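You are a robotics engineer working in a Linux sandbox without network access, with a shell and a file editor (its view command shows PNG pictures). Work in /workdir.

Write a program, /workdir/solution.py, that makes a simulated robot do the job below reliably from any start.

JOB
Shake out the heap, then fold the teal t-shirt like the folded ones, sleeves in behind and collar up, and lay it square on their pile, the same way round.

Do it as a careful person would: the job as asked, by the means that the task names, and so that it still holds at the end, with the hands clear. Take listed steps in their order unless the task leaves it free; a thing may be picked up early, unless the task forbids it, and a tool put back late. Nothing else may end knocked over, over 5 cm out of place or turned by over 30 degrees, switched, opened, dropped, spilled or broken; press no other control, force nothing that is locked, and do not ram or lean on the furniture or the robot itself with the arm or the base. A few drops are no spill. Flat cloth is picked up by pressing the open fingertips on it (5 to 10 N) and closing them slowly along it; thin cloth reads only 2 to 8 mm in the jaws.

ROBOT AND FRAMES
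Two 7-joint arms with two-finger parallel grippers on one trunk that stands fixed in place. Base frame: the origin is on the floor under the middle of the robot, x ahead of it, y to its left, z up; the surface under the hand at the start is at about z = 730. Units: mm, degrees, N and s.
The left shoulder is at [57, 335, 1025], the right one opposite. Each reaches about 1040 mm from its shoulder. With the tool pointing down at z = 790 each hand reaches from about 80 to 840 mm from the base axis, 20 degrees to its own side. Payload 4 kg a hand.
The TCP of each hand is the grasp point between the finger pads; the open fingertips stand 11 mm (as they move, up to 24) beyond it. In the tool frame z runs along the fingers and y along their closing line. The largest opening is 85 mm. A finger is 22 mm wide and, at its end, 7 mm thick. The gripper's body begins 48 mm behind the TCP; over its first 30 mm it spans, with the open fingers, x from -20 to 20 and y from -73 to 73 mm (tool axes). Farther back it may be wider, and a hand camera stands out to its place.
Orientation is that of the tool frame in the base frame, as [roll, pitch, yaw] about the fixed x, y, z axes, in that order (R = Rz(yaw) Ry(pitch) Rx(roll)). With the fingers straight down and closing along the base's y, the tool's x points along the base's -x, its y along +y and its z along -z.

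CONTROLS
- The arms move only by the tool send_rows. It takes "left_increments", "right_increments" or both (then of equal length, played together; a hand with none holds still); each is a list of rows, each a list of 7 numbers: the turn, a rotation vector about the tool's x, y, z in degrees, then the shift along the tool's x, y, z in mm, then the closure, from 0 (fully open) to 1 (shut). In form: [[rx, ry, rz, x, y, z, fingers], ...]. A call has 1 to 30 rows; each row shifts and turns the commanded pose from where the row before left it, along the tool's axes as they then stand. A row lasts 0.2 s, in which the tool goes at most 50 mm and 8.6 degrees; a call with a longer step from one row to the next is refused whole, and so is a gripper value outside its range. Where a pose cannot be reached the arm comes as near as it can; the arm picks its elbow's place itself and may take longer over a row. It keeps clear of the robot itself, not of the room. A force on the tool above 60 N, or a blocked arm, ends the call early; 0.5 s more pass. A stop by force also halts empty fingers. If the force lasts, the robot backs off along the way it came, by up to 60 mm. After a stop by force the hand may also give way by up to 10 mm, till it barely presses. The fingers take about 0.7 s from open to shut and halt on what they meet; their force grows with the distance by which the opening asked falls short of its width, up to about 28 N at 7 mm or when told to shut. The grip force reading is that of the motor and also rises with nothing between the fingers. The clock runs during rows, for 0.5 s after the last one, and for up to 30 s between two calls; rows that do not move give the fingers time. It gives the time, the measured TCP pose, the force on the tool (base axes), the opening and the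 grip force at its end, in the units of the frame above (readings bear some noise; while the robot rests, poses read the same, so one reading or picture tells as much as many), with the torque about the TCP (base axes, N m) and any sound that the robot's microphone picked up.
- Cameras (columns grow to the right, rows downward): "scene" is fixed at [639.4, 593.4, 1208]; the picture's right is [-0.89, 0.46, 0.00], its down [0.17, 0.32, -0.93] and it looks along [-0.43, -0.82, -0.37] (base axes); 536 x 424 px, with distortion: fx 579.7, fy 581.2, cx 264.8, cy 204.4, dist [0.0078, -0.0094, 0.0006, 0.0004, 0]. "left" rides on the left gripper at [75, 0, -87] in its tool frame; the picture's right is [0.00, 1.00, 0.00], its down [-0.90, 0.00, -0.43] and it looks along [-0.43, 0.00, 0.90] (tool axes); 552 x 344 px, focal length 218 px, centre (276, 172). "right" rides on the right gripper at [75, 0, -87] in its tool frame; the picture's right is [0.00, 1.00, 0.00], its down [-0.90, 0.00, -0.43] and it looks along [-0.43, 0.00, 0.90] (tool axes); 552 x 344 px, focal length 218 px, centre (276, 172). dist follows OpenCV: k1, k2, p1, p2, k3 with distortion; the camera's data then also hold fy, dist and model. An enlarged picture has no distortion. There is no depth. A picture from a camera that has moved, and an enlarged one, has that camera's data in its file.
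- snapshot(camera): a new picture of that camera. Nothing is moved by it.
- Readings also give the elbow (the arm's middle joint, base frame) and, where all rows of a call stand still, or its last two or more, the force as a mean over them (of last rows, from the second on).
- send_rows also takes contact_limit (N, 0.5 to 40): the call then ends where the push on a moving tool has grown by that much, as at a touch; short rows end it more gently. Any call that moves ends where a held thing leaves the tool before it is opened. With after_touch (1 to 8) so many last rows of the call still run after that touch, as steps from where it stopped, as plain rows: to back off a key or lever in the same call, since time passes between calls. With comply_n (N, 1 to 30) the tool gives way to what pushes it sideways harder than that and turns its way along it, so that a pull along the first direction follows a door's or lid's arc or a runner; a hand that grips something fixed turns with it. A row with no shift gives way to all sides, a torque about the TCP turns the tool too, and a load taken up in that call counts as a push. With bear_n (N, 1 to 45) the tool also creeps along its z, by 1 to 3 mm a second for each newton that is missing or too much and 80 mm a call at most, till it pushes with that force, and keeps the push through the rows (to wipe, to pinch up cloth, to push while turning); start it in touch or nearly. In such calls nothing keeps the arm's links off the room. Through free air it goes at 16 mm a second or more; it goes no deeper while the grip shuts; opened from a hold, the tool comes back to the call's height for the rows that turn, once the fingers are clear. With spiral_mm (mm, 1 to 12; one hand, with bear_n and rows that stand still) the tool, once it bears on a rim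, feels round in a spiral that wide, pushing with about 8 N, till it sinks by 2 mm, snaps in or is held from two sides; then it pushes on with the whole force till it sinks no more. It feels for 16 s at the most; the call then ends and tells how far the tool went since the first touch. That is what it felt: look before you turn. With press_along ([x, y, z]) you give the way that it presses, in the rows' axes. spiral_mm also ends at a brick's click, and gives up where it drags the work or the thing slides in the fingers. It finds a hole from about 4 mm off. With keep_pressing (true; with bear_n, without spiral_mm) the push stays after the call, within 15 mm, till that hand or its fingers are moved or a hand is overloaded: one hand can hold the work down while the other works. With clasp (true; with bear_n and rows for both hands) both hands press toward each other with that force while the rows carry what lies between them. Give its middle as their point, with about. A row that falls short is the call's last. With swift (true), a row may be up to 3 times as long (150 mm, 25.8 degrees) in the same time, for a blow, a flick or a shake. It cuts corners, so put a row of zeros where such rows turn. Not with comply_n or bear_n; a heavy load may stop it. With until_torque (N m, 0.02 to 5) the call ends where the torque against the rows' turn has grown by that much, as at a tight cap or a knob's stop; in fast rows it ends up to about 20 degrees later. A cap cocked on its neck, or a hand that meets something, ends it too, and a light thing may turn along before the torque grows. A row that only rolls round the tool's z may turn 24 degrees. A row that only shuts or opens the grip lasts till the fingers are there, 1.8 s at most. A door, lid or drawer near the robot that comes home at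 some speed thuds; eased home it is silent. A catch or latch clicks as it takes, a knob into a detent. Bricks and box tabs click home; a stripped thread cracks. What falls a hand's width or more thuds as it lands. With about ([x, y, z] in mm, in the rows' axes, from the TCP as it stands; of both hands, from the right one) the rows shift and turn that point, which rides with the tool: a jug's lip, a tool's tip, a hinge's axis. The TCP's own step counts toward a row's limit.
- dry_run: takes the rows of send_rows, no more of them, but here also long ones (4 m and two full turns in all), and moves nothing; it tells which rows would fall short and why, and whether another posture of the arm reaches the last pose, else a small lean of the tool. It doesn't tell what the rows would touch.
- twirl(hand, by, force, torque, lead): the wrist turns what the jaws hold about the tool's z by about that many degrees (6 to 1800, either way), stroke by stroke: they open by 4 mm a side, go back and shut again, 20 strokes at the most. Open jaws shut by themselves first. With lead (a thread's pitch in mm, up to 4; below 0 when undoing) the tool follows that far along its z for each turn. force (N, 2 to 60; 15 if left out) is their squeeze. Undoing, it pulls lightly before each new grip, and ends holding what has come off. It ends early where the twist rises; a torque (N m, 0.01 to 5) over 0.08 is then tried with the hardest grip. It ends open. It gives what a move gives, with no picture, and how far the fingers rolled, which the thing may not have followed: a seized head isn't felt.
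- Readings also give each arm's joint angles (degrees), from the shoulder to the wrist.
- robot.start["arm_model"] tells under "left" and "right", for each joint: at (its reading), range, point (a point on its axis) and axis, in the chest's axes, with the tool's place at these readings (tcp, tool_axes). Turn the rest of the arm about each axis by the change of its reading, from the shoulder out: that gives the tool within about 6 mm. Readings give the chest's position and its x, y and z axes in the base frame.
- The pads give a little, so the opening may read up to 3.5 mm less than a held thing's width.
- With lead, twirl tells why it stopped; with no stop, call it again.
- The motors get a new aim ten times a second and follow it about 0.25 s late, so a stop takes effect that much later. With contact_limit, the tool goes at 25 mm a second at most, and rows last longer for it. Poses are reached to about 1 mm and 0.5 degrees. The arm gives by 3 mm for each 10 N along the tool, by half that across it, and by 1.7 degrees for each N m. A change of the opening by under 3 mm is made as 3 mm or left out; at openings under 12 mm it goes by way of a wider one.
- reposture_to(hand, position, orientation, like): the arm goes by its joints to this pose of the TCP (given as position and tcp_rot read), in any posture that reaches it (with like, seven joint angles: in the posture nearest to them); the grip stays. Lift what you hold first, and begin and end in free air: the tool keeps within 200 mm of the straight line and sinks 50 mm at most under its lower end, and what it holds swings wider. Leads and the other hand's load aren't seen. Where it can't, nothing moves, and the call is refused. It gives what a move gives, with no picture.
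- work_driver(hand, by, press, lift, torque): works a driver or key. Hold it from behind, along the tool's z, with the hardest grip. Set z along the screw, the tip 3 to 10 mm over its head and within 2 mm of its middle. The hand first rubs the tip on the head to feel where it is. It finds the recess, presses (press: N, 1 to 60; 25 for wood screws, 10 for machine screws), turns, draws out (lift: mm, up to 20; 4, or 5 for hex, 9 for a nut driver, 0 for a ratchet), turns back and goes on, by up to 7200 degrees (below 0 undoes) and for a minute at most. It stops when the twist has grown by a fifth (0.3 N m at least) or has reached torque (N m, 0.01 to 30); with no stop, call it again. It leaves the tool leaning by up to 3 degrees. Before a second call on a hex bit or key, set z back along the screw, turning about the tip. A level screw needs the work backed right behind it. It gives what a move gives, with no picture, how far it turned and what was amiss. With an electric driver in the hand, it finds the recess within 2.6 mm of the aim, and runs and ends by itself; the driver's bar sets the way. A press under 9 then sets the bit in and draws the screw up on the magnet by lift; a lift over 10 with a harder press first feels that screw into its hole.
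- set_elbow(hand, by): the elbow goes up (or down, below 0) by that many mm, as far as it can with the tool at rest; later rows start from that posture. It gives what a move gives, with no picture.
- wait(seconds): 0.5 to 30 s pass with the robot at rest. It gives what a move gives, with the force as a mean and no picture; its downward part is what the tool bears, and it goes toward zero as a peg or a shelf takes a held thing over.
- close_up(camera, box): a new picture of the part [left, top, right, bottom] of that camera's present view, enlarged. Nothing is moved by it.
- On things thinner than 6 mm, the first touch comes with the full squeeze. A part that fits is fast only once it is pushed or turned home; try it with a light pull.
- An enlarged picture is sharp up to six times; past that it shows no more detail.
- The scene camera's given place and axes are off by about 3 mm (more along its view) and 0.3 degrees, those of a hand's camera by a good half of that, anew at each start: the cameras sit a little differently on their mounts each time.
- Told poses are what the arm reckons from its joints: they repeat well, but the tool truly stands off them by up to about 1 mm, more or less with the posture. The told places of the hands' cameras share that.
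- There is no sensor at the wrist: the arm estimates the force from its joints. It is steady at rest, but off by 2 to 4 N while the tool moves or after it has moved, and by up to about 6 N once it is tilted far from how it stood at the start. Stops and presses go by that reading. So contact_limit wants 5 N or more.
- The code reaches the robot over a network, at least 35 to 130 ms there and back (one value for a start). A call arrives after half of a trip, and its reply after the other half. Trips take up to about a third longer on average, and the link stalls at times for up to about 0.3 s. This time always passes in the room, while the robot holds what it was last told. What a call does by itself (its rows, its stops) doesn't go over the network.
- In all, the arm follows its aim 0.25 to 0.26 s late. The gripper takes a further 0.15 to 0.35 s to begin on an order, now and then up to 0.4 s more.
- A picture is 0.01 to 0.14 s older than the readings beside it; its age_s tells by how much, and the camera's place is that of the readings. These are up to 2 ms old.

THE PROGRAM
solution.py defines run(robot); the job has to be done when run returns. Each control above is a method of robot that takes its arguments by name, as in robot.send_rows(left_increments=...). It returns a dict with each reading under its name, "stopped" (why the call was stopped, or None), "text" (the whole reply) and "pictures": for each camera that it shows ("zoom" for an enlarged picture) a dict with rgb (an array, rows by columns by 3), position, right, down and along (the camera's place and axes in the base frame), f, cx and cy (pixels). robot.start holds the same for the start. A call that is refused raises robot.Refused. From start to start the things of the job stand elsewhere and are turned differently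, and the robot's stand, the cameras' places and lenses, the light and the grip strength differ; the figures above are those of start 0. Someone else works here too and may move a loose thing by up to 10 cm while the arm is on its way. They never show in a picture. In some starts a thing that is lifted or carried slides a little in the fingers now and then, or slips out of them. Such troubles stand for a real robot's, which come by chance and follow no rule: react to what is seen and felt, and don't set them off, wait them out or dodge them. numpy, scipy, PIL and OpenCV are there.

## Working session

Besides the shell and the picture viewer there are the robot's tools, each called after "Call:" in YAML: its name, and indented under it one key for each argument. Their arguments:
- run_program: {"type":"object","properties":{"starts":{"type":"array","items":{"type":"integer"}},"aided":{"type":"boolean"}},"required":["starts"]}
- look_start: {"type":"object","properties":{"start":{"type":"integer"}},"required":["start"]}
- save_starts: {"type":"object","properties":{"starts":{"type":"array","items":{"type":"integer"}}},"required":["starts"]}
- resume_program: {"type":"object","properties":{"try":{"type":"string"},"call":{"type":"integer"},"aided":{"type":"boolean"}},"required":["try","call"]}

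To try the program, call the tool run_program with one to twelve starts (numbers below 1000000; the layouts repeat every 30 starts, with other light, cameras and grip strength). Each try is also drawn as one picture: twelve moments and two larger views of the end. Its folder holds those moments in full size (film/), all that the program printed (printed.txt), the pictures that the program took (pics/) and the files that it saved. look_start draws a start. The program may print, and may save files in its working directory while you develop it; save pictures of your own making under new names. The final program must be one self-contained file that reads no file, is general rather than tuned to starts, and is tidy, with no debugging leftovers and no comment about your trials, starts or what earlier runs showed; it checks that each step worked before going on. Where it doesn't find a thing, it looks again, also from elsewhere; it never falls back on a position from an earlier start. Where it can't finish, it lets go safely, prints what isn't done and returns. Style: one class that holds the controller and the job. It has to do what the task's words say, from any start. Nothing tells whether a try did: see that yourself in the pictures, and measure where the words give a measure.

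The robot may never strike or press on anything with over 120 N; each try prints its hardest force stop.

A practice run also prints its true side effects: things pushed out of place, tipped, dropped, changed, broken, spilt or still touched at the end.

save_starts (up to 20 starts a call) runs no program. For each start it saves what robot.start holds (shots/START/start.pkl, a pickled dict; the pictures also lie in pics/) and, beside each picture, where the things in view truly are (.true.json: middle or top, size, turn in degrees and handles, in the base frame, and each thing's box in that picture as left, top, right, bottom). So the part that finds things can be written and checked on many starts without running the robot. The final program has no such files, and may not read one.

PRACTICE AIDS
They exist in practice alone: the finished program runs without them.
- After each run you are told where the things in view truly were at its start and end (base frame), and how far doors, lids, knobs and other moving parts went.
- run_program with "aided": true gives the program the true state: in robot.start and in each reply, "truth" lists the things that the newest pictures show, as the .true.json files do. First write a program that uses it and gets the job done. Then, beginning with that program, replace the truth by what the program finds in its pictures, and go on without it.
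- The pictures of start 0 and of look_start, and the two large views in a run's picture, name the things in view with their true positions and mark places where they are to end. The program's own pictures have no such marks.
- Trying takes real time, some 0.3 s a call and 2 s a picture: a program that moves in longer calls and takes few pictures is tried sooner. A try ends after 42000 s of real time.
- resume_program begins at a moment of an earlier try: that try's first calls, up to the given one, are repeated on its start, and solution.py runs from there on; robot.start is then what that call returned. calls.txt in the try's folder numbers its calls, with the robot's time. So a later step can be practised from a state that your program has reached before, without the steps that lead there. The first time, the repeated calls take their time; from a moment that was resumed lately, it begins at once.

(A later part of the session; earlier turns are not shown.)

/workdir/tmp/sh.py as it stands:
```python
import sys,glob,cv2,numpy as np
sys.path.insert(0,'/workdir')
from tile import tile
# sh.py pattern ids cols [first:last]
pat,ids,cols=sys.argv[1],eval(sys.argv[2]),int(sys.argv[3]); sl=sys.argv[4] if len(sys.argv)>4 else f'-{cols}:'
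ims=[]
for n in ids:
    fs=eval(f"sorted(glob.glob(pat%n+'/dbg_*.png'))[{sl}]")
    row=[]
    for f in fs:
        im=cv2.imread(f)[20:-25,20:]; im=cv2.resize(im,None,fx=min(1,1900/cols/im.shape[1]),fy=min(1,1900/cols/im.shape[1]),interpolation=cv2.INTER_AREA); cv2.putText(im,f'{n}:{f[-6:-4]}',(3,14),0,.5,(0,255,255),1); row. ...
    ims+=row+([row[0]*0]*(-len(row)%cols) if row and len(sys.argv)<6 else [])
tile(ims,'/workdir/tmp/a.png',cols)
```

View /workdir/tmp/a.png

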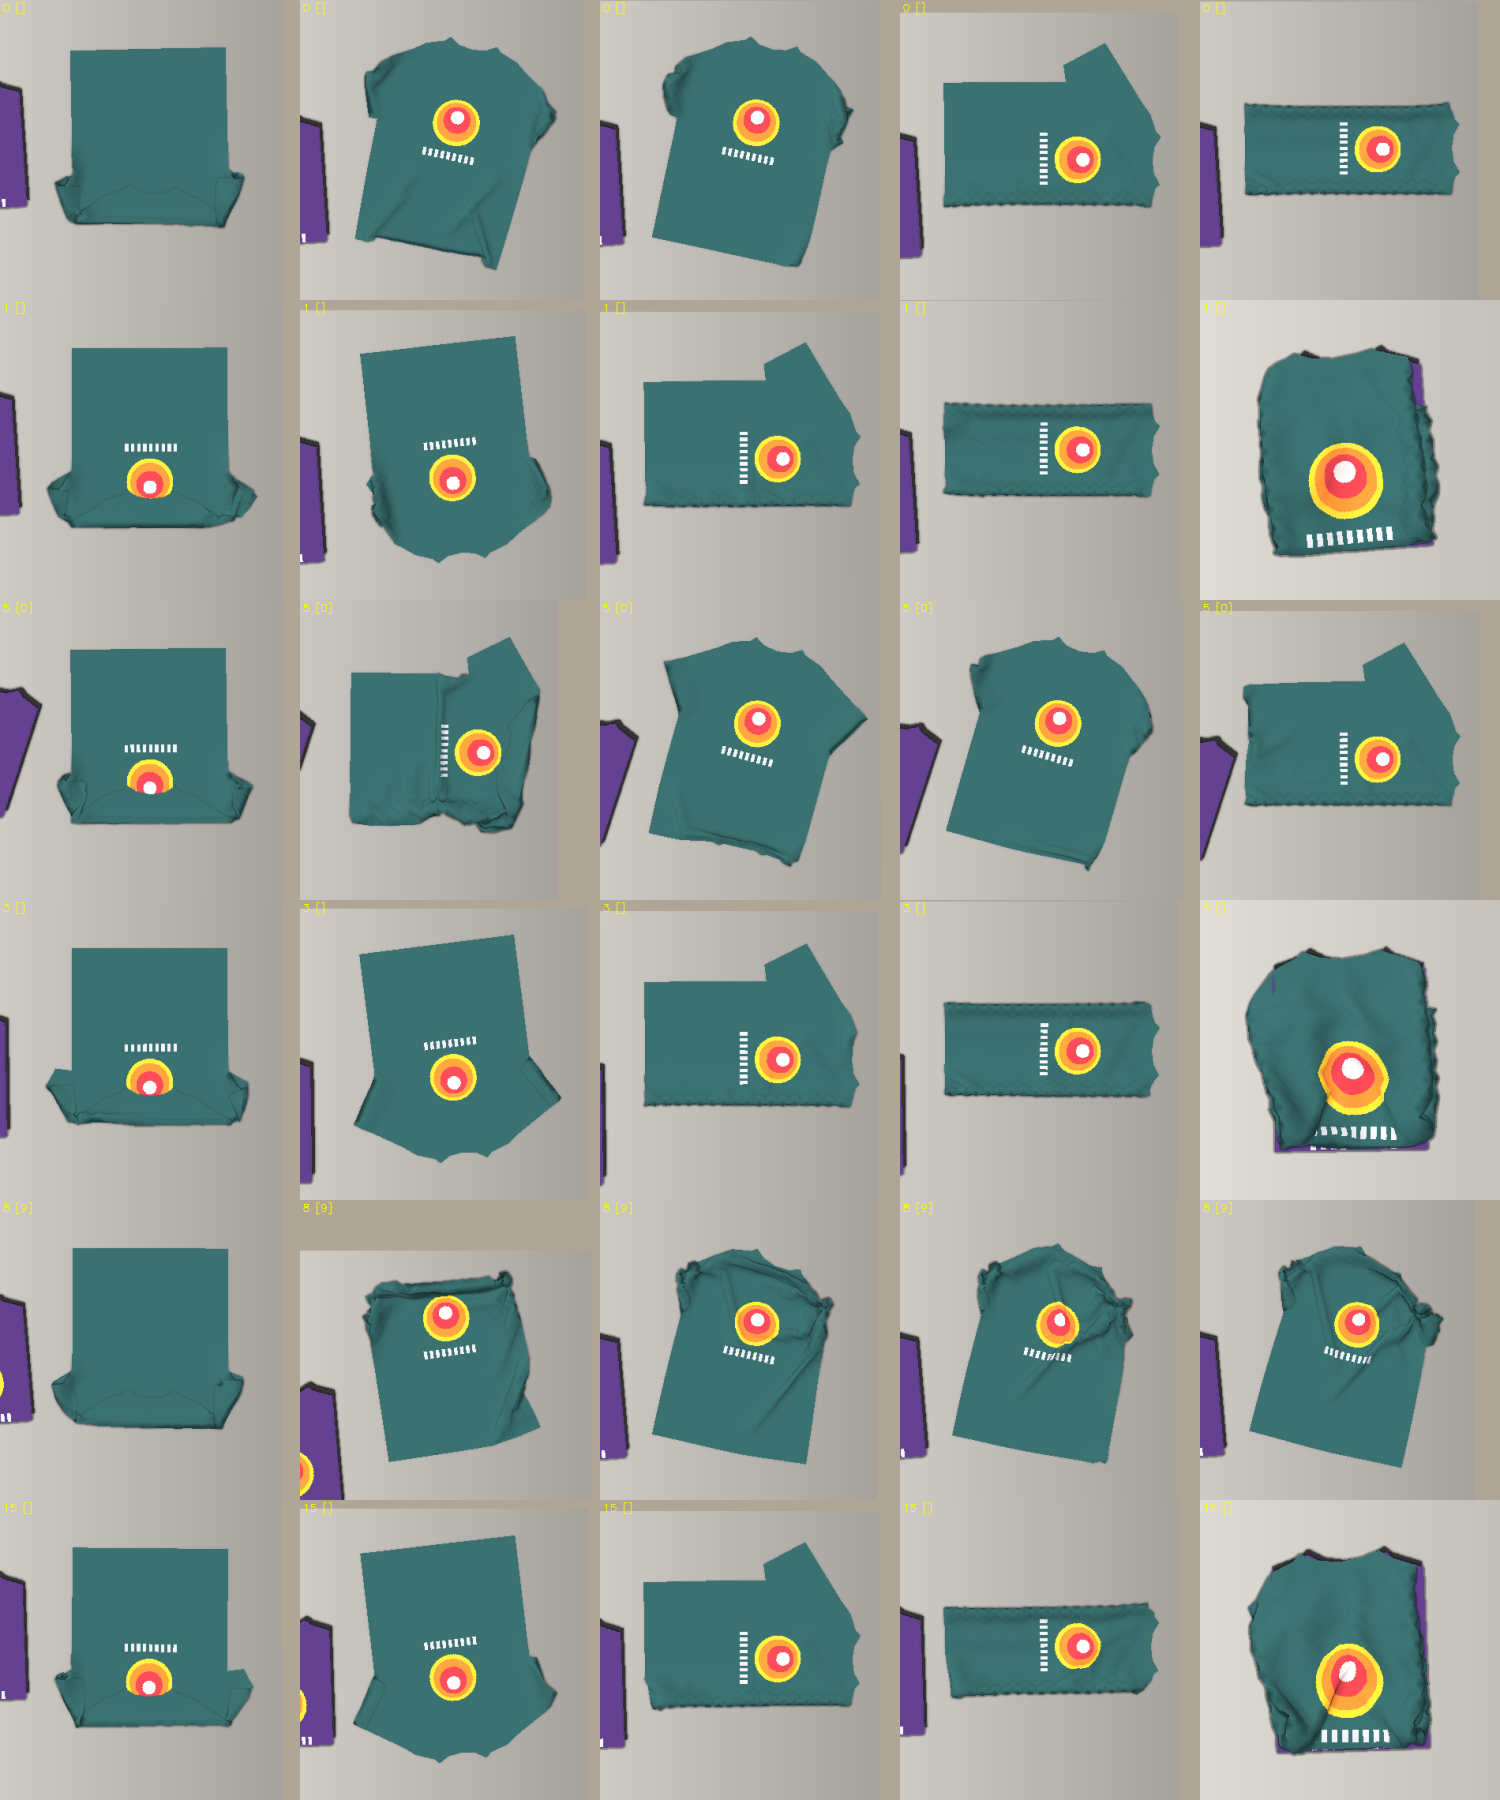

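```bash
cd /workdir; wc -l src/*.py; cat src/main.py
```

```text
  209 src/a_base.py
  160 src/dev.py
  836 src/main.py
    4 src/var.py
 1209 total
"""Shakes out a heaped t-shirt, folds it and lays it on the pile of folded ones.

Lengths are in mm and angles in degrees. A place on the table is the complex number x + iy.
A place on a shirt is counted from its middle line at the armpits: real toward the collar,
imaginary to the side. A placement (origin, axis) turns the second into the first.
A hand's pose is [x, y, z, yaw, tilt x, tilt y, opening]: the place of its fingertips, the way
its camera stands out, the way its fingers lean from straight down, and the gap between them.
"""
import cv2
import numpy as np
from scipy import ndimage, stats
from scipy.interpolate import PchipInterpolator, interp1d
from scipy.spatial.distance import cdist
from scipy.spatial.transform import Rotation

LEFT, RIGHT = HANDS = ("left", "right")
SIDE = {LEFT: 1, RIGHT: -1}
SHOULDER = {LEFT: np.array([57.0, 335.0, 1025.0]), RIGHT: np.array([57.0, -335.0, 1025.0])}
UPPER_ARM, FOREARM, HAND, TIP = 421.0, 314.0, 334.0, 24.0
JAW = 40.0
FINGERS_IN_VIEW = np.array([(0, 325), (50, 264), (108, 254), (135, 234), (174, 193), (213, 193),
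                            (213, 242), (190, 298), (276, 298), (276, 344), (0, 344)])

TABLE, PILE_TOP = 730.0, 766.0
NEAREST, RIGHTMOST, REACH = 215.0, -418.0, 922.0
CELL = 2.0
GRID = (110 + CELL * np.arange(445))[:, None] + 1j * (-540 + CELL * np.arange(665))

HEM, CUFF, COLLAR = -360 + 230j, 116 + 345j, 282 + 70j
HALF_OUTLINE = np.array([HEM, 230j, -7 + 279j, CUFF, 222 + 174j, 250 + 136j, 268 + 84j, COLLAR, 264 + 40j])
PRINT = 35.0
SLEEVE_TOP = 205 + 200j
HALF_WIDTH, LENGTH = 139.0, 356.0
CREASE = COLLAR.real - LENGTH


def toward(angle):
    return np.exp(1j * np.radians(angle))


def heading(way):
    return np.angle(way, deg=True)


def unit(way):
    return way / (np.abs(way) + 1e-9)


def dot(a, b):
    return (a * np.conj(b)).real


def flat(point):
    return complex(point[0], point[1])


def wrap(angle, period=360.0):
    return (angle + period / 2) % period - period / 2


def on_side(place, side):
    return complex(place.real, side * place.imag)


def line_of(right, left):
    return 90 + wrap(heading(left - right) - 90)


def evenly(corners, step):
    """Points at even steps round a polygon."""
    corners = np.r_[corners, corners[0]]
    walked = np.r_[0, np.cumsum(np.abs(np.diff(corners)) + 1e-6)]
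    return np.interp(np.arange(step / 2, walked[-1], step), walked, corners)


def outline(low=-np.inf, high=np.inf, end=-np.inf):
    """Points and outward normals round the shirt, folded in at two sides and at the hem's end."""
    corners = np.r_[HALF_OUTLINE, HALF_OUTLINE[::-1].conj()]
    points = evenly(np.maximum(corners.real, end) + 1j * np.clip(corners.imag, low, high), 6)
    return points, 1j * unit(np.roll(points, -1) - np.roll(points, 1))


def cell(places):
    index = (np.asarray(places) - GRID[0, 0]) / CELL
    return np.array([index.real, index.imag])


def sample(field, places):
    return ndimage.map_coordinates(field, cell(np.atleast_1d(places)), order=1, mode="nearest")


def signed_distance(mask):
    """Distance to the edge of a region, below zero inside it."""
    steps = ndimage.distance_transform_edt(~mask) - ndimage.distance_transform_edt(mask)
    return ndimage.gaussian_filter(CELL * (steps - 0.5 * np.sign(steps)), 1)


def slope(field, places):
    return unit(sum(way * (sample(field, places + 4 * way) - sample(field, places - 4 * way)) for way in (1, 1j)))


def largest(mask):
    labels, count = ndimage.label(mask)
    return labels == 1 + np.argmax(np.bincount(labels.ravel())[1:]) if count else mask


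def enclosed(places):
    corners = np.round(cell(places)[::-1].T).astype(np.int32)
    return cv2.fillPoly(np.zeros(GRID.shape, np.uint8), [corners], 1) > 0


class ShirtFolder:
    W, UIN, LIFT, OVER, FAR, SPEED, SIDE_EARLY, HEM_TURN, WALK, TAUT, BACK, HELD = 128, 50, 230, 25, 50, 300, 1, 90, 180, 12, 250, 22
    AWAY, INSET, THIN, EASE, SHAKES, REST, LATE, EARLY = 1, 5, 3.0, 10, 3, 1, 10, -4

    def __init__(self, robot):
        self.robot = robot
        self.state = robot.start
        self.aim = {hand: self.start_pose(hand) for hand in HANDS}
        self.queue = []
        self.twist = {}
        self.pictures = []
        self.shirt = self.distance = self.ink = None
        self.pile = self.placement = None
        self.mishaps = self.lays = 0

    # ------------------------------------------------------------------ arms

    def position(self, hand):
        return self.state[hand + "_position"] + self.rotation(hand).apply([0, 0, TIP])

    def rotation(self, hand):
        return Rotation.from_euler("xyz", self.state[hand + "_tcp_rot"], degrees=True)

    @staticmethod
    def outward(hand, place):
        return place - flat(SHOULDER[hand])

    def start_pose(self, hand):
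        position = self.position(hand)
        near = heading(self.outward(hand, flat(position))) - SIDE[hand] * self.state[hand + "_joint angles"][6]
        yaw = heading(flat(self.rotation(hand).apply([1, 0, 0])))
        return np.array([*position, near + wrap(yaw - near), 0, 0, 85])

    def lean_range(self, hand, place, z):
        """The least and the greatest outward lean of the fingers with which the arm reaches a point."""
        lean = np.arange(-40.0, 130.0, 0.25)
        out = abs(self.outward(hand, place)) - HAND * np.sin(np.radians(lean))
        up = z - SHOULDER[hand][2] + HAND * np.cos(np.radians(lean))
        span = np.hypot(out, up)
        bend = np.arccos(np.clip((FOREARM ** 2 + span ** 2 - UPPER_ARM ** 2) / (2 * FOREARM * span), -1, 1))
        wrist = np.degrees(np.arctan2(up, out) - bend) - lean + 90
        excess = np.maximum.reduce([span - 718, 275 - span, 70 - out, 3 * (wrist - 105), 0 * lean])
        best = np.flatnonzero(excess <= excess.min())
        return lean[best[0]], lean[best[-1]]

    def frame(self, hand, pose):
        out, tilt = unit(self.outward(hand, flat(pose))), flat(pose[4:6])
        tilt += out * (np.clip(dot(tilt, out), *self.lean_range(hand, flat(pose), pose[2])) - dot(tilt, out))
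        return (Rotation.from_rotvec([tilt.imag, -tilt.real, 0], degrees=True)
                * Rotation.from_euler("xz", [180, pose[3]], degrees=True))

    def joints(self, hand, pose):
        """Where foot, shoulder, elbow, wrist and fingertips are when the elbow is at its highest."""
        shoulder, wrist = SHOULDER[hand], pose[:3] - self.frame(hand, pose).apply([0, 0, HAND])
        span = np.linalg.norm(wrist - shoulder)
        way = (wrist - shoulder) / span
        along = min((UPPER_ARM ** 2 + span ** 2 - FOREARM ** 2) / (2 * span), UPPER_ARM)
        up = ([0, 0, 1] - way[2] * way) / np.hypot(way[0], way[1])
        elbow = shoulder + along * way + np.sqrt(UPPER_ARM ** 2 - along ** 2) * up
        return np.array([[*shoulder[:2], TABLE], shoulder, elbow, wrist, pose[:3]])

    def go(self, poses):
        """Takes free hands to poses, each as soon as the other arm leaves it room."""
        self.send()
        waiting = [hand for hand, pose in poses.items() if np.abs(pose - self.aim[hand])[:6].max() > 1]
        waiting.sort(key=lambda hand: -self.clearance({**self.aim, hand: poses[hand]}))
        for hand in waiting:
            try:
                self.reposture(hand, poses[hand])
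            except self.robot.Refused:
                self.glide({hand: poses[hand]})
                self.send()

    def reposture(self, hand, pose):
        """Takes a free hand to a pose by its joints, with the elbow high and a little inward."""
        frame, (_, shoulder, elbow, wrist, tip) = self.frame(hand, pose), self.joints(hand, pose)
        out = unit(flat(wrist - shoulder))
        upper, fore, tool = (np.degrees(np.arctan2(dot(flat(link), out), link[2])) for link in (elbow - shoulder, wrist - elbow, tip - wrist))
        like = np.array([-SIDE[hand] * heading(out), upper, 8, wrap(fore - upper), 0, wrap(tool - fore), SIDE[hand] * (heading(out) - pose[3])])
        self.state = self.robot.reposture_to(hand=hand, position=(tip - frame.apply([0, 0, TIP])).tolist(), like=like.tolist(),
                                             orientation=frame.as_euler("xyz", degrees=True).tolist())
        self.aim = {**self.aim, hand: np.r_[pose[:6], self.aim[hand][6]]}

    def clearance(self, poses):
        """The least distance between the middle lines of the two arms."""
        share = np.linspace(0, 1, 8)[:, None, None]
        arms = (self.joints(hand, pose) for hand, pose in poses.items())
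        return cdist(*((arm[:-1] + share * np.diff(arm, axis=0)).reshape(-1, 3) for arm in arms)).min()

    def make_room(self, poses, level=False):
        """The poses with the hands leant so that the cameras and the arms are well apart.

        With level a hand leans only about the line along which its fingers close.
        """
        poses = {hand: pose.copy() for hand, pose in poses.items()}
        if len(poses) < 2:
            return poses
        gap = flat(poses[LEFT]) - flat(poses[RIGHT])
        for hand, pose in poses.items():
            if abs(gap) < 250 and SIDE[hand] * dot(toward(pose[3]), unit(gap)) < -0.5:
                pose[4:6] += 18 * np.cos(np.radians([pose[3], pose[3] - 90]))
        hand = min(poses, key=lambda hand: poses[hand][0])
        way = unit(self.outward(hand, flat(poses[hand])))
        if level:
            way = toward(poses[hand][3]) * np.sign(dot(way, toward(poses[hand][3])))
        for _ in range(9):
            if self.clearance(poses) > min(165, 0.9 * abs(gap)):
                break
            poses[hand][4:6] += 5 * way.real, 5 * way.imag
        return poses

    def within_reach(self, hand, places):
        """Where a hand can pinch without its wrist meeting the side wall or its own foot."""
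        out = np.abs(self.outward(hand, places))
        wrist = self.outward(hand, places).imag * np.maximum(280 / out, 1) + SHOULDER[hand][1]
        return (200 < out) & (out < REACH) & (np.real(places) > NEAREST) & (wrist > RIGHTMOST)

    def room_for_both(self, places):
        return self.clearance({hand: self.pose(hand, place, TABLE + 56) for hand, place in places.items()}) > 140

    def pose(self, hand, place=None, z=None, yaw=None, tilt=0j, opening=None):
        """The hand's aimed pose with the given parts changed."""
        place = flat(self.aim[hand]) if place is None else place
        given = [place.real, place.imag, z, yaw, tilt.real, tilt.imag, opening]
        return np.array([old if new is None else new for old, new in zip(self.aim[hand], given)], float)

    def pair(self, middle, line, span, z):
        """Poses of the two holding hands, the left one lying toward the heading line from the right one."""
        return self.make_room({hand: self.pose(hand, middle + SIDE[hand] * span / 2 * toward(line), z, line + self.twist[hand])
                               for hand in HANDS})

    def held_line(self):
        left, right = flat(self.aim[LEFT]), flat(self.aim[RIGHT])
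        return (left + right) / 2, line_of(right, left), abs(left - right)

    def glide(self, *stops, speed=600.0, ease=True):
        """Queues one even move through the stops, each a dict of poses by hand."""
        keys = [self.aim]
        for stop in stops:
            keys.append({**keys[-1], **stop})
        ways = {hand: interp1d(np.linspace(0, 1, len(keys)), [key[hand] for key in keys], axis=0) for hand in HANDS}
        share = np.linspace(0, 1, len(stops) * max(3, 24 // len(stops)) + 1)
        cost = np.full(len(share) - 1, 1e-4)
        for hand, way in ways.items():
            poses = way(share)
            frames = Rotation.concatenate([self.frame(hand, pose) for pose in poses])
            turns = np.degrees((frames[:-1].inv() * frames[1:]).magnitude())
            shifts = np.linalg.norm(np.diff(poses[:, :3], axis=0), axis=1)
            cost = np.maximum.reduce([cost, turns / (20 if speed > 200 else 7), shifts / (speed * 0.2)])
        total = np.r_[0, np.cumsum(cost)]
        rows = np.ones(max(1, int(np.ceil(total[-1] + ease - 0.05))))
        rows[[0, -1]] = 0.5 if ease else 1.0
        for at in np.interp(np.cumsum(rows) / rows.sum() * total[-1], total, share):
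            self.queue.append({hand: way(at) for hand, way in ways.items()})
        self.aim = keys[-1]

    def pause(self, rows):
        self.queue += [{hand: pose.copy() for hand, pose in self.aim.items()}] * rows

    def increments(self, hand, poses):
        frame, rows = self.rotation(hand), []
        position = np.array(self.state[hand + "_position"])
        for pose in poses:
            goal = self.frame(hand, pose)
            turn = (frame.inv() * goal).as_rotvec(degrees=True)
            shift = frame.inv().apply(pose[:3] - goal.apply([0, 0, TIP]) - position)
            turn *= min(1, 25 / max(np.linalg.norm(turn), 1e-9))
            shift *= min(1, 148 / max(np.linalg.norm(shift), 1e-9))
            rows.append([float(value) for value in (*turn, *shift, np.clip(1 - pose[6] / 85, 0, 1))])
            position, frame = position + frame.apply(shift), frame * Rotation.from_rotvec(turn, degrees=True)
        return rows

    def send(self, hands=HANDS, **options):
        """Plays the queued rows. A stop that was not asked for or a lost hold raises RuntimeError."""
        while self.queue:
            batch, self.queue = self.queue[:30], self.queue[30:]
            rows = {hand + "_increments": self.increments(hand, [row[hand] for row in batch]) for hand in hands}
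            steps = np.concatenate(list(rows.values()))
            if np.linalg.norm(steps[:, :3], axis=1).max() > 8.5 or np.linalg.norm(steps[:, 3:6], axis=1).max() > 49.5:
                rows["swift"] = True
            self.state = self.robot.send_rows(**rows, **options)
            if self.state["stopped"]:
                self.queue = []
                self.aim = dict(min(batch, key=lambda row: sum(np.linalg.norm(row[hand][:3] - self.position(hand)) for hand in hands)))
                self.settle()
                if "contact_limit" not in options:
                    raise RuntimeError(self.state["stopped"])
        self.check_hold()

    def settle(self):
        """Takes the places where the hands are as their aims."""
        self.aim = {hand: np.r_[self.position(hand), self.aim[hand][3:]] for hand in HANDS}

    def check_hold(self):
        for hand in self.twist:
            if self.state[hand + "_grip_width"] < 1.0:
                raise RuntimeError(f"the {hand} hand is empty")

    # ------------------------------------------------------------------ gripping

    def level_grip(self, hand, place, yaw):
        """The nearest yaw, and the tilt, with which both fingertips reach the table at a place."""
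        out = heading(self.outward(hand, place))
        lean = np.clip(0, *self.lean_range(hand, place, TABLE + 25))
        limit = max(55 - 1.5 * abs(lean), 0) if lean else 90
        off = np.clip(wrap(yaw - out, 180), -limit, limit)
< truncated lines 324-568 >
...    return width, side * slant, np.abs(edge - width - slant * along).max()

    # ------------------------------------------------------------------ shaking out

    def hang_and_trail(self, height):
        """Lifts the shirt in the right hand, shakes it and draws it out on the table, up to a height of the hand.

        Gives its loose tip, the heading in which that points and the length from the hand to it.
        """
        top, end = 680 + 130j, 330 - 390j
        self.glide({RIGHT: self.pose(RIGHT, z=TABLE + 176)},
                   {RIGHT: self.pose(RIGHT, top, 1516, heading(self.outward(RIGHT, top)))}, speed=550)
        for shift, z in ((-40j, 1426), (0, 1516), (-40j, 1426), (0, 1516)):
            self.glide({RIGHT: self.pose(RIGHT, top + shift, z)}, ease=False)
        self.pause(2)
        self.glide({RIGHT: self.pose(RIGHT, end, TABLE + height, heading(self.outward(RIGHT, end)))}, speed=400)
        self.look([LEFT], 380)
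        cloth = GRID[self.shirt]
        tip = cloth[np.argmax(dot(cloth, top - end))]
        return tip, heading(top - end), abs(tip - end) + 0.55 * height

    def lay_by_diagonal(self):
        """Hangs the shirt from its lowest tip till it hangs from corner to corner, and lays it down by these."""
        middle, self.lays = GRID[self.shirt].mean(), 0
        cloth = GRID[self.shirt & (self.distance < -12) & self.within_reach(RIGHT, GRID) & (self.off_pile(GRID) > 45)]
        tip = cloth[np.argmax(np.abs(cloth - middle))] if len(cloth) else middle
        self.go({LEFT: self.look_pose(LEFT, 380)})
        self.pinch({RIGHT: self.grip_near(RIGHT, tip, heading(middle - tip), 400)})
        tip, way, length = self.hang_and_trail(86)
        for _ in range(4):
            self.release()
            self.pinch({RIGHT: self.grip_near(RIGHT, tip, way)})
            tip, way, length = self.hang_and_trail(206)
            if length > 640:
                break
        self.pinch({LEFT: self.grip_near(LEFT, tip, way)}, way, [(450 + 0j, 100, 700)])
        self.twist[RIGHT] = self.aim[RIGHT][3] - way
        self.hang_and_lay(400 - 405j, 100, 440, length - 60, 800)

    def hang_and_lay(self, end, line, drop, span, longest=None, sweep=0.0):
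        """Lifts the shirt in both hands, shakes it and lays it down across the table, the right hand ending at end.

        The cloth hangs by drop. With longest the hands feel for the span, up to that, at which it is taut.
        """
        away, top = toward(line - 90) * np.sign(600 - end.real), TABLE + drop + 16
        start = end + (longest or span) / 2 * toward(line) + away * (drop + 25)
        self.carry(start - 90 * away, line, span, top)
        if longest:
            self.send()
            self.settle()
            self.glide(self.pair(start - 90 * away, line, longest, top), speed=50, ease=False)
            self.send(contact_limit=6)
            span = self.held_line()[2] - self.EASE
        for back, dip in ((180, 50), (70, 0), (180, 50))[:self.SHAKES]:
            self.glide(self.pair(start - back * away, line, span, top - dip), ease=False)
        self.glide(self.pair(start, line, span, top), speed=450, ease=False)
        self.pause(self.REST)
        middle = end + span / 2 * toward(line)
        stops = [self.pair(middle + back * away, line, span + self.LATE, TABLE + rise) for back, rise in ((26, 30), (0, 9))]
        for stop in stops:
            stop[LEFT][2] += self.floor(flat(stops[1][LEFT]), 35) - TABLE
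        self.glide(*stops, speed=400)
        self.release(-sweep * away)

    def carry(self, middle, line, span, z):
        """Queues lifting the pair of hands and swinging them round to a pose."""
        start, (middle0, line0, span0) = dict(self.aim), self.held_line()
        stops = []
        for share in np.linspace(0, 1, 9)[1:]:
            across = share ** 1.5
            stop = self.pair(middle0 + across * (middle - middle0), line0 + across * (line - line0), span0 + share * (span - span0), z)
            for hand, pose in stop.items():
                pose[2] += (1 - share) * (start[hand][2] - z)
                pose[3] += (1 - share) * (start[hand][3] - line0 - self.twist[hand])
            stops.append(stop)
        self.glide(*stops, speed=500)

    def lay_by(self, grips, end, line, drop, span, sweep=0.0, pinch=None):
        """Takes the shirt at two grips and lays it down anew."""
        middle = end + span / 2 * toward(line)
        later = [(middle + along * np.sign(600 - end.real), line, span) for along in (0, drop)]
        (pinch or self.pinch)(grips, line_of(grips[RIGHT][0], grips[LEFT][0]), later)
        self.hang_and_lay(end, line, drop, np.clip(span, *(self.held_line()[2] + np.array([-40, 70]))) + self.EARLY, sweep=sweep)
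        self.lays += 1

    def clear_of_pile(self, end, line, span):
        """Moves the right hand's last place to the right till the left hand ends beside the pile."""
        ends = end - 10j * np.arange(16)
        return ends[np.argmax(np.r_[self.off_pile(ends + span * toward(line))[:-1] > 50, True])]

    def corner(self, corner):
        """The tip of the cloth that stands for a corner of the fitted outline."""
        cloth = GRID[self.shirt]
        offsets = cloth - self.on_shirt(corner)
        return cloth[np.argmax(dot(offsets, self.placement[1] * unit(corner + 80)) - 0.3 * np.abs(offsets))]

    def turns_face_up(self, right, left):
        """Whether the shirt, held at these places and laid down toward the robot, comes to lie face up."""
        return self.face_up() == (dot(self.on_shirt(-60) - right, -1j * (left - right)) > 0)

    def lay_by_shoulders(self, shoulders):
        grips = self.two_grips(*sorted(shoulders, key=np.imag))
        if grips:
            span = abs(grips[LEFT][0] - grips[RIGHT][0])
            self.lay_by(grips, 250 - 110j - 0.5j * span, 90, 550, span + 12)
        return bool(grips)

    def lay_by_hem(self):
        """Hangs the shirt from the corners of its hem and lays it down in the direction that brings it face up."""
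        right, left = sorted((self.corner(on_side(HEM, side)) for side in (1, -1)), key=np.imag)
        grips = self.two_grips(right, left, 90, inset=self.INSET)
        if not grips or abs(left - right) < 300:
            return False
        if self.turns_face_up(right, left):
            self.lay_by(grips, self.clear_of_pile(232 - 215j, 78, 440), 78, 630, 404, 20)
        elif self.AWAY:
            self.lay_by(grips, 915 - 250j, 97, 615, 404, 20)
        else:
            self.lay_by(grips, self.clear_of_pile(240 - 300j, 84, 440), 84, 630, 404, 20)
        return True

    def lay_by_side(self):
        """Lays the shirt face up with its collar to the right, if it can be held for that by one side."""
        for side in (1, -1):
            right, left = self.on_shirt(on_side(SLEEVE_TOP, side)), self.corner(on_side(HEM, side))
            grips = self.turns_face_up(right, left) and self.two_grips(right, left, inset=6)
            if grips:
                self.lay_by(grips, 330 - 385j, 90, 560, 540)
                return True
        return False

    def shake_out(self):
        """Takes a step toward an open shirt that lies face up, or makes the first fold. Gives the step to take next."""
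        collar, shape = self.find_collar(), outline()
        self.placement = self.fit(self.distance, shape)
        gaps, beyond = self.misfit(shape)
        body = (np.abs(gaps[shape[0].real < -30]) < 25).mean()
        if body > 0.6 and beyond < 90 and self.lays < 6:
            if collar and self.face_up() and self.fold_first_side(collar[0].mean()):
                return self.fold_second_side
            by_side = not self.AWAY and (collar or self.SIDE_EARLY) and (not self.face_up() or self.placement[1].real < -0.7)
            if by_side and self.lay_by_side() or self.lay_by_hem():
                return self.shake_out
        if self.lays < 4:
            if collar and self.lay_by_shoulders(collar[1]):
                return self.shake_out
            if (np.abs(gaps) < 12).mean() > 0.25 and beyond < 200 and self.lay_by_hem():
                return self.shake_out
        return self.lay_heap_out()

    # ------------------------------------------------------------------ folding

    def fold_grips(self, width):
        """Grips at both ends of a fold line, the right hand's at the shoulder."""
        ends = [self.on_shirt(along + 1j * width) for along in (275, HEM.real - 30)]
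        return self.two_grips(*ends, inset=self.INSET, track=self.placement[1])

    def pinch_fold(self, grips, line, later):
        """Pinches both ends of a fold line, and the hem anew and across its edge if only its upper layer came along."""
        self.pinch(grips, line, later)
        for _ in range(2):
            if self.state[LEFT + "_grip_width"] < self.THIN:
                self.release(hands=[LEFT])
                self.pinch({LEFT: (grips[LEFT][0], line + 90)}, line, later)

    def fold_first_side(self, neck):
        """Hangs the face-up shirt from a fold line and lays it down with that side under it, if it lies smooth enough."""
        along = np.arange(HEM.real + 50, HEM.real + 170, 15)
        widths = [np.median(self.edge_at(side, along)) for side in (1, -1)]
        hem = self.on_shirt(HEM.real + 0.5j * (widths[0] - widths[1]))
        if sum(widths) < 440 - 10 * self.lays or abs(neck - self.on_shirt(COLLAR.real)) > 45:
            return False
        axis = unit(neck - hem)
        self.placement = (neck - COLLAR.real * axis, axis)
        grips = self.fold_grips(-self.W)
        if not grips or not 570 < abs(grips[LEFT][0] - grips[RIGHT][0]) < 640:
            return False
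        self.lay_by(grips, 450 - 395j, 90, self.W + CUFF.imag, 590, 30, self.pinch_fold)
        return True

    def square_up(self, middle, slant):
        """Puts the placement's middle line at this distance from where it was, and at this slant."""
        self.placement = (self.on_shirt(1j * middle), self.placement[1] * unit(1 + 1j * slant))

    def fold_second_side(self):
        """Lifts the far fold line till the side beyond it hangs, and lays it back with that side under it."""
        shape = outline(-self.W - 4)
        self.placement = self.fit(self.distance, shape)
        self.misfit(shape)
        width, slant, stray = self.straight_edge(-1, HEM.real + 30, 215)
        self.square_up(self.W + 4 - width, slant)
        collar, (origin, axis) = self.find_collar(), self.placement
        neck = ((collar[0].mean() - origin) / axis).imag if collar else 0
        self.note(f"second: width {width:.0f} stray {stray:.0f} neck {neck:.0f} {bool(collar)}")
        grips = self.fold_grips(self.W + np.clip(2 * neck, -8, 8))
        if stray > 30 or abs(neck) > 30 or not self.face_up() or not grips:
            return self.lay_heap_out()
        line = line_of(grips[RIGHT][0], grips[LEFT][0])
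        self.pinch_fold(grips, line, [(self.on_shirt(-60 - 90j), line, 600)])
        (middle, line, span), inward = self.held_line(), -1j * axis
        self.glide(*(self.pair(middle + shift * inward, line, span + self.TAUT, TABLE + rise) for shift, rise in ((30, 25), (225, 230))), speed=350)
        self.pause(1)
        self.glide(*(self.pair(middle + shift * inward, line, span + self.TAUT, TABLE + rise) for shift, rise in ((35, 30), (14, 8))), speed=300)
        self.release(-30 * inward)
        return self.lay_on_pile

    def lay_on_pile(self):
        """Lifts the strip at its crease, so that it doubles, and draws it onto the pile with the collar trailing."""
        shape = outline(-self.W - 4, self.W + 4)
        self.placement = self.fit(self.distance, shape)
        self.misfit(shape)
        widths, slants, strays = zip(*(self.straight_edge(side, HEM.real + 30, 215) for side in (1, -1)))
        self.square_up((widths[0] - widths[1]) / 2, np.mean(slants))
        crease = self.cloth(self.placement).real.max() - LENGTH
        self.note(f"strip: widths {np.round(widths)} slants {np.round(slants, 3)} strays {np.round(strays)} crease {crease:.0f}")
        if max(strays) > 35 or abs(sum(widths) - 2 * self.W - 8) > 40 or not self.face_up():
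            return self.lay_heap_out()
        axis, (origin, way) = self.placement[1], self.pile
        line, final, span = heading(axis) + 90, heading(way) + 90, sum(widths) - 2 * self.UIN
        middle, held = self.on_shirt(crease), CREASE + self.HELD
        grips = {hand: (middle + SIDE[hand] * span / 2 * toward(line), line) for hand in HANDS}
        run_in = np.array([340 - 120j + self.FAR, 260 - 10j + self.FAR + 1j * self.OVER, 130 + 0.7j * self.OVER, 0])
        places = np.r_[middle + self.BACK * axis, middle + (self.BACK - 170) * axis, origin + way * (held + run_in)]
        heights = [TABLE + max(300, self.LIFT), TABLE + self.LIFT, *(PILE_TOP + np.array([self.LIFT, self.LIFT, 50 + 0.3 * self.LIFT, 18]))]
        keys = np.c_[places.real, places.imag, [line, line, final - 35, final - 5, final, final], heights]
        walked = np.r_[0, np.cumsum(np.hypot(np.abs(np.diff(places)), np.diff(heights)))]
        path = PchipInterpolator(walked, keys)(np.linspace(0, walked[-1], 25))
        self.pinch(grips, line, [(flat(key), key[2], span) for key in path[::6]])
        self.glide(self.pair(middle + self.BACK / 14 * axis, line, span + 6, TABLE + 25), self.pair(flat(path[0]), line, span + 6, path[0][3]), speed=300)
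        self.glide(*(self.pair(flat(key), key[2], span + 6, key[3]) for key in path), speed=self.SPEED)
        self.release(-30 * way)
        return self.check_pile

    def check_pile(self):
        self.look([LEFT], self.pile[0].imag)
        self.find_shirt(PILE_TOP + 8)
        self.placement = self.pile
        along = np.linspace(CREASE + 20, 225, 8)
        cloth = self.cloth(self.pile)
        self.note(f"pile: x {cloth.real.min() - CREASE:.0f} {cloth.real.max() - COLLAR.real:.0f} R {np.round(self.edge_at(-1, along))} L {np.round(self.edge_at(1, along))}")
        self.misfit(outline(-HALF_WIDTH, HALF_WIDTH, CREASE))
        return None

    def note(self, text):
        pass

    # ------------------------------------------------------------------ the job

    def work(self):
        step, trouble = self.lay_heap_out, "it ran out of tries"
        for _ in range(MOST_STEPS):
            try:
                self.look()
                self.find_pile()
                step, self.mishaps = step(), 0
            except (RuntimeError, self.robot.Refused) as error:
                trouble, self.mishaps = str(error), self.mishaps + 1
                self.put_down()
                if self.mishaps > 2:
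                    step, self.mishaps = self.lay_heap_out, 1
            if step is None:
                return
        self.send()
        print(f"The shirt is not folded on the pile: {trouble}.")

    def lay_heap_out(self):
        self.lay_by_diagonal()
        return self.shake_out


MOST_STEPS = 20


def run(robot):
    ShirtFolder(robot).work()
```

```bash
cd /workdir; cat src/dev.py src/var.py; cat tmp/ed.py; cat sim/par.sh; cat sim/sh.py; ls runs sim tmp | head -150
```

```text
class Dev(Var):
    folder = "."

    def __init__(self, robot):
        import time
        self.t0, self.count, self.truth = time.time(), 0, None
        self.file = open(self.folder + "/log.txt", "a")
        super().__init__(robot)
        for name in ("lay_by_diagonal", "hang_and_trail", "hang_and_lay", "shake_out", "fold_first_side", "lay_by_shoulders", "lay_by_hem", "lay_by_side",
                     "fold_second_side", "lay_on_pile", "check_pile", "put_down", "pinch", "pinch_fold"):
            if hasattr(self, name):
                setattr(self, name, self.traced(name, getattr(self, name)))

    def log(self, *a):
        import time
        print(f"[{time.time() - self.t0:5.0f} c{self.state['clock']:6.1f}]", *a, file=self.file, flush=True)

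    note = log

    def find_collar(self):
        found = super().find_collar()
        self.log("   collar", found and np.round(found))
        self.marks = np.ravel(found) if found else ()
        return found

    def report(self, *a):
        r, v = self.state, lambda x: ",".join(f"{k:.0f}" for k in x)
        self.log(*a, *[f"| {h[0]} {v(r[h + '_position'])} e{v(self.position(h) - self.aim[h][:3])} F{v(r[h + '_wrist_force'])} w{r[h + '_grip_width']} g{r[h + '_finger_force']:.0f} q{v(r[h + '_joint angles'])} el{v(r[h + '_elbow'] - self.joints(h, self.aim[h])[2])}" for h in HANDS])
        for line in r["text"].split("\n"):
            if line.strip() and not line.startswith(("left_", "right_", "chest", "clock")) and "allow" not in line:
                self.log("     !!", line)

    def reposture(self, *a, **k):
        super().reposture(*a, **k)
        self.report("went", a[0])

    def traced(self, name, method):
        def call(*a, **k):
            import re
            self.log(">>", name, re.sub(r"np\.\w+|\.\d+", "", str(a)) if a else "")
            try:
                return method(*a, **k)
            except Exception as error:
                self.log("XX", name, repr(error))
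                raise
        return call

    def send(self, *a, **k):
        rows = len(self.queue)
        try:
            super().send(*a, **k)
        finally:
            if rows: self.report(f"sent {rows}", *k)

    def look(self, *a, **k):
        super().look(*a, **k)
        self.count += 1
        self.marks = ()
        self.dump()

    def misfit(self, shape):
        gaps, beyond = super().misfit(shape)
        self.log(f"   misfit {np.round(self.placement[0])} {heading(self.placement[1]):.0f} within12 {(np.abs(gaps) < 12).mean():.2f} within25 {(np.abs(gaps) < 25).mean():.2f} max {gaps.max():.0f} beyond {beyond:.0f} up {self.face_up()}")
        self.dump(self.on_shirt(shape[0]))
        return gaps, beyond

    def pinch(self, grips, *a):
        for hand, (place, yaw) in grips.items():
            for pad in (0.5j * JAW, -0.5j * JAW):
                ends = [tuple(int(v) for v in cell(place + (pad + e) * toward(yaw))[::-1]) for e in (11, -11)]
                cv2.line(self.image, *ends, (0, 0, 255) if hand == RIGHT else (255, 80, 0), 2)
        self.write()
        super().pinch(grips, *a)

    def dump(self, points=(), z=TABLE + 3):
        total, weight = 0, 1e-6
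        clear = cv2.fillPoly(np.ones((344, 552), np.float32), [FINGERS_IN_VIEW, FINGERS_IN_VIEW * [-1, 1] + [552, 0]], 0)
        for p in self.pictures:
            rays = np.dstack([GRID.real, GRID.imag, np.full(GRID.shape, z)]) - p["position"]
            depth = np.maximum(rays @ p["along"], 1)
            px = np.float32(np.dstack([p[c] - 0.5 + p["f"] * (rays @ p[a]) / depth for c, a in (("cx", "right"), ("cy", "down"))]))
            w = (cv2.remap(clear, px, None, cv2.INTER_LINEAR) > 0.99) * (600 / np.linalg.norm(rays, axis=2)) ** 30
            rgb = cv2.remap(np.float32(p["rgb"]), px, None, cv2.INTER_CUBIC)
            total, weight = total + w[..., None] * rgb * 225 / np.percentile(rgb, 80, axis=(0, 1)), weight + w[..., None]
        self.image = np.ascontiguousarray(np.clip(total / weight, 0, 255).astype(np.uint8)[:, :, ::-1])
        for row, column in cell(np.asarray(points, complex)).T:
            if 0 <= row < GRID.shape[0] - 1 and 0 <= column < GRID.shape[1] - 1:
                self.image[int(row + 0.5), int(column + 0.5)] = (0, 0, 255)
        for mark in getattr(self, "marks", ()):
            cv2.circle(self.image, tuple(int(v) for v in cell(mark)[::-1]), 3, (0, 255, 255), 1)
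        self.write()

    def write(self):
        cv2.imwrite(f"{self.folder}/dbg_{self.count:02d}.png", self.image[::-1, ::-1])


class Real(Dev):
    """Adds pictures during the folds, the true state and a limit of real time."""

    def __init__(self, robot):
        super().__init__(robot)
        self.folding = False
        seed = int(abs(robot.start["right_position"][0] * 10 + robot.start["left_position"][1] * 70))
        for k, (name, values) in enumerate(CHOICES.items()):
            setattr(self, name, values[np.random.RandomState(seed + k).randint(len(values))])
        self.log("choices", {name: getattr(self, name) for name in CHOICES})

    def traced(self, name, method):
        inner = super().traced(name, method)

        def call(*a, **k):
            if name in ("fold_first_side", "fold_second_side", "lay_on_pile"):
                self.folding = True
            if name in ("shake_out", "lay_by_diagonal", "put_down", "lay_by_hem", "lay_by_side", "lay_by_shoulders"):
                self.folding = False
            return inner(*a, **k)
        return call

    def snap(self, *cameras):
        for camera in cameras:
            reply = self.robot.snapshot(camera=camera)
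        self.log("   snap", cameras)

    def squeeze(self, hands, openings):
        super().squeeze(hands, openings)
        if self.folding:
            self.snap(*hands)

    def release(self, *a, **k):
        if self.folding and self.twist:
            self.send()
            self.snap(*self.twist, "scene")
        super().release(*a, **k)

    def look(self, hands=HANDS, aside=175):
        import time
        snapshot = self.robot.snapshot
        super().look(hands, aside)
        if len(hands) == 2:
            for thing in (self.robot.snapshot(camera="scene").get("truth") or []):
                if "teal" in thing["name"]:
                    self.log("   truth", {k: v for k, v in thing.items() if k not in ("name", "box")})
            if time.time() - self.t0 > LIMIT:
                raise TimeoutError


def run(robot):
    import traceback
    job = Real(robot)
    try:
        job.work()
    except Exception:
        job.log(traceback.format_exc())
    job.log("end")


LIMIT = 6000
CHOICES = dict(LIFT=(110, 170, 230), RIM=(-10, 3), APEX=(150, 200, 250))


class Var(ShirtFolder):
    pass
class Ed:
    def __init__(s,p): s.p=p; s.t=open(p).read()
    def rep(s,a,b):
        assert s.t.count(a)>=1,a
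        s.t=s.t.replace(a,b); s.save()
    def between(s,a,b,new):
        i=s.t.index(a); j=s.t.index(b,i) if b else len(s.t); s.t=s.t[:i]+new+s.t[j:]; s.save()
    def save(s): open(s.p,'w').write(s.t)
m=Ed('/workdir/src/main.py'); d=Ed('/workdir/src/dev.py')
#!/bin/bash
# par.sh script listA listB
cd /workdir/sim; export Q=1
python3 $1 "$2" /workdir/tmp/b.png > /workdir/tmp/o0 2>&1 &
python3 $1 "$3" /workdir/tmp/c.png > /workdir/tmp/o1 2>&1; wait; (head -22 /workdir/tmp/o0; head -22 /workdir/tmp/o1) | cut -c1-200
cd ..; python3 -c "
import cv2,numpy as np
a,b=cv2.imread('tmp/b.png'),cv2.imread('tmp/c.png'); w=max(a.shape[1],b.shape[1])
cv2.imwrite('tmp/a.png',np.vstack([np.pad(i,((0,0),(0,w-i.shape[1]),(0,0))) for i in (a,b)]))"
from three import *
def run(n,par,ims):
    for k,v in {**BASE,**par}.items(): setattr(G['ShirtFolder'],k,v)
    def prep(r,s):
        r.lay_flat(np.array([560,-130])+r.rs.uniform(-10,10,2),r.rs.uniform(-20,20),n%2==0)
        s.look(); s.find_pile(); c=s.find_collar(); s.placement=s.fit(s.distance,G['outline']()); s.lay_by_shoulders(c[1]); step=s.shake_out
        for k in range(5):
            s.send(); r.wait(1); last=step==s.check_pile
            ims.append(shot(r,r.pile if last else r.c.x.mean(0),f'{n} {list(par.values())}',520 if last else 330))
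            if last: print('   final',r.profile(),par); ims.extend([ims[0]*0]*(4-k)); break
            if k==4: break
            s.look(); s.find_pile()
            try: step=step()
            except RuntimeError as e: print('  X',e); s.put_down()
        for w in r.warn[:4]: print('    ',n,w[:150])
    episode(n,prep=prep,heap=False,film=True)
ims=[]
for a in eval(sys.argv[1]): run(*a,ims)
tile(ims,sys.argv[2],5,300)
runs:
002_start1
004_start0
005_start0
005_start1
005_start2
005_start3
006_start0
006_start1
006_start10
006_start12
006_start15
006_start19
006_start2
006_start22
006_start3
006_start5
006_start6
006_start9
007_start3
007_start8
008_start11
008_start13
008_start14
008_start16
008_start17
008_start18
008_start21
008_start23
008_start25
008_start4
008_start7
008_start8
009_start30
009_start31
009_start32
009_start33
009_start34
009_start35
009_start36
009_start37
010_start14

sim:
cloth.py
film3.py
free.py
go.py
heaps
jit.py
one.py
par.sh
piles.json
robot.py
sh.py
t1.py
t2.py
three.py
two.py
uu.py
x1.py
x2.py

tmp:
a.png
b.png
c.png
col.png
col.py
cov.py
e5.py
ed.py
f0.png
f1.png
g0.png
g1.png
k.py
m_left.png
m_right.png
m_scene.png
main_v1.py
main_v2.py
main_v3.py
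mkset.py
mock
mont.py
o0
o1
r1.py
real
real.py
seq.py
set.pkl
sh.py
sim
t.png
t2.png
t9.py
```

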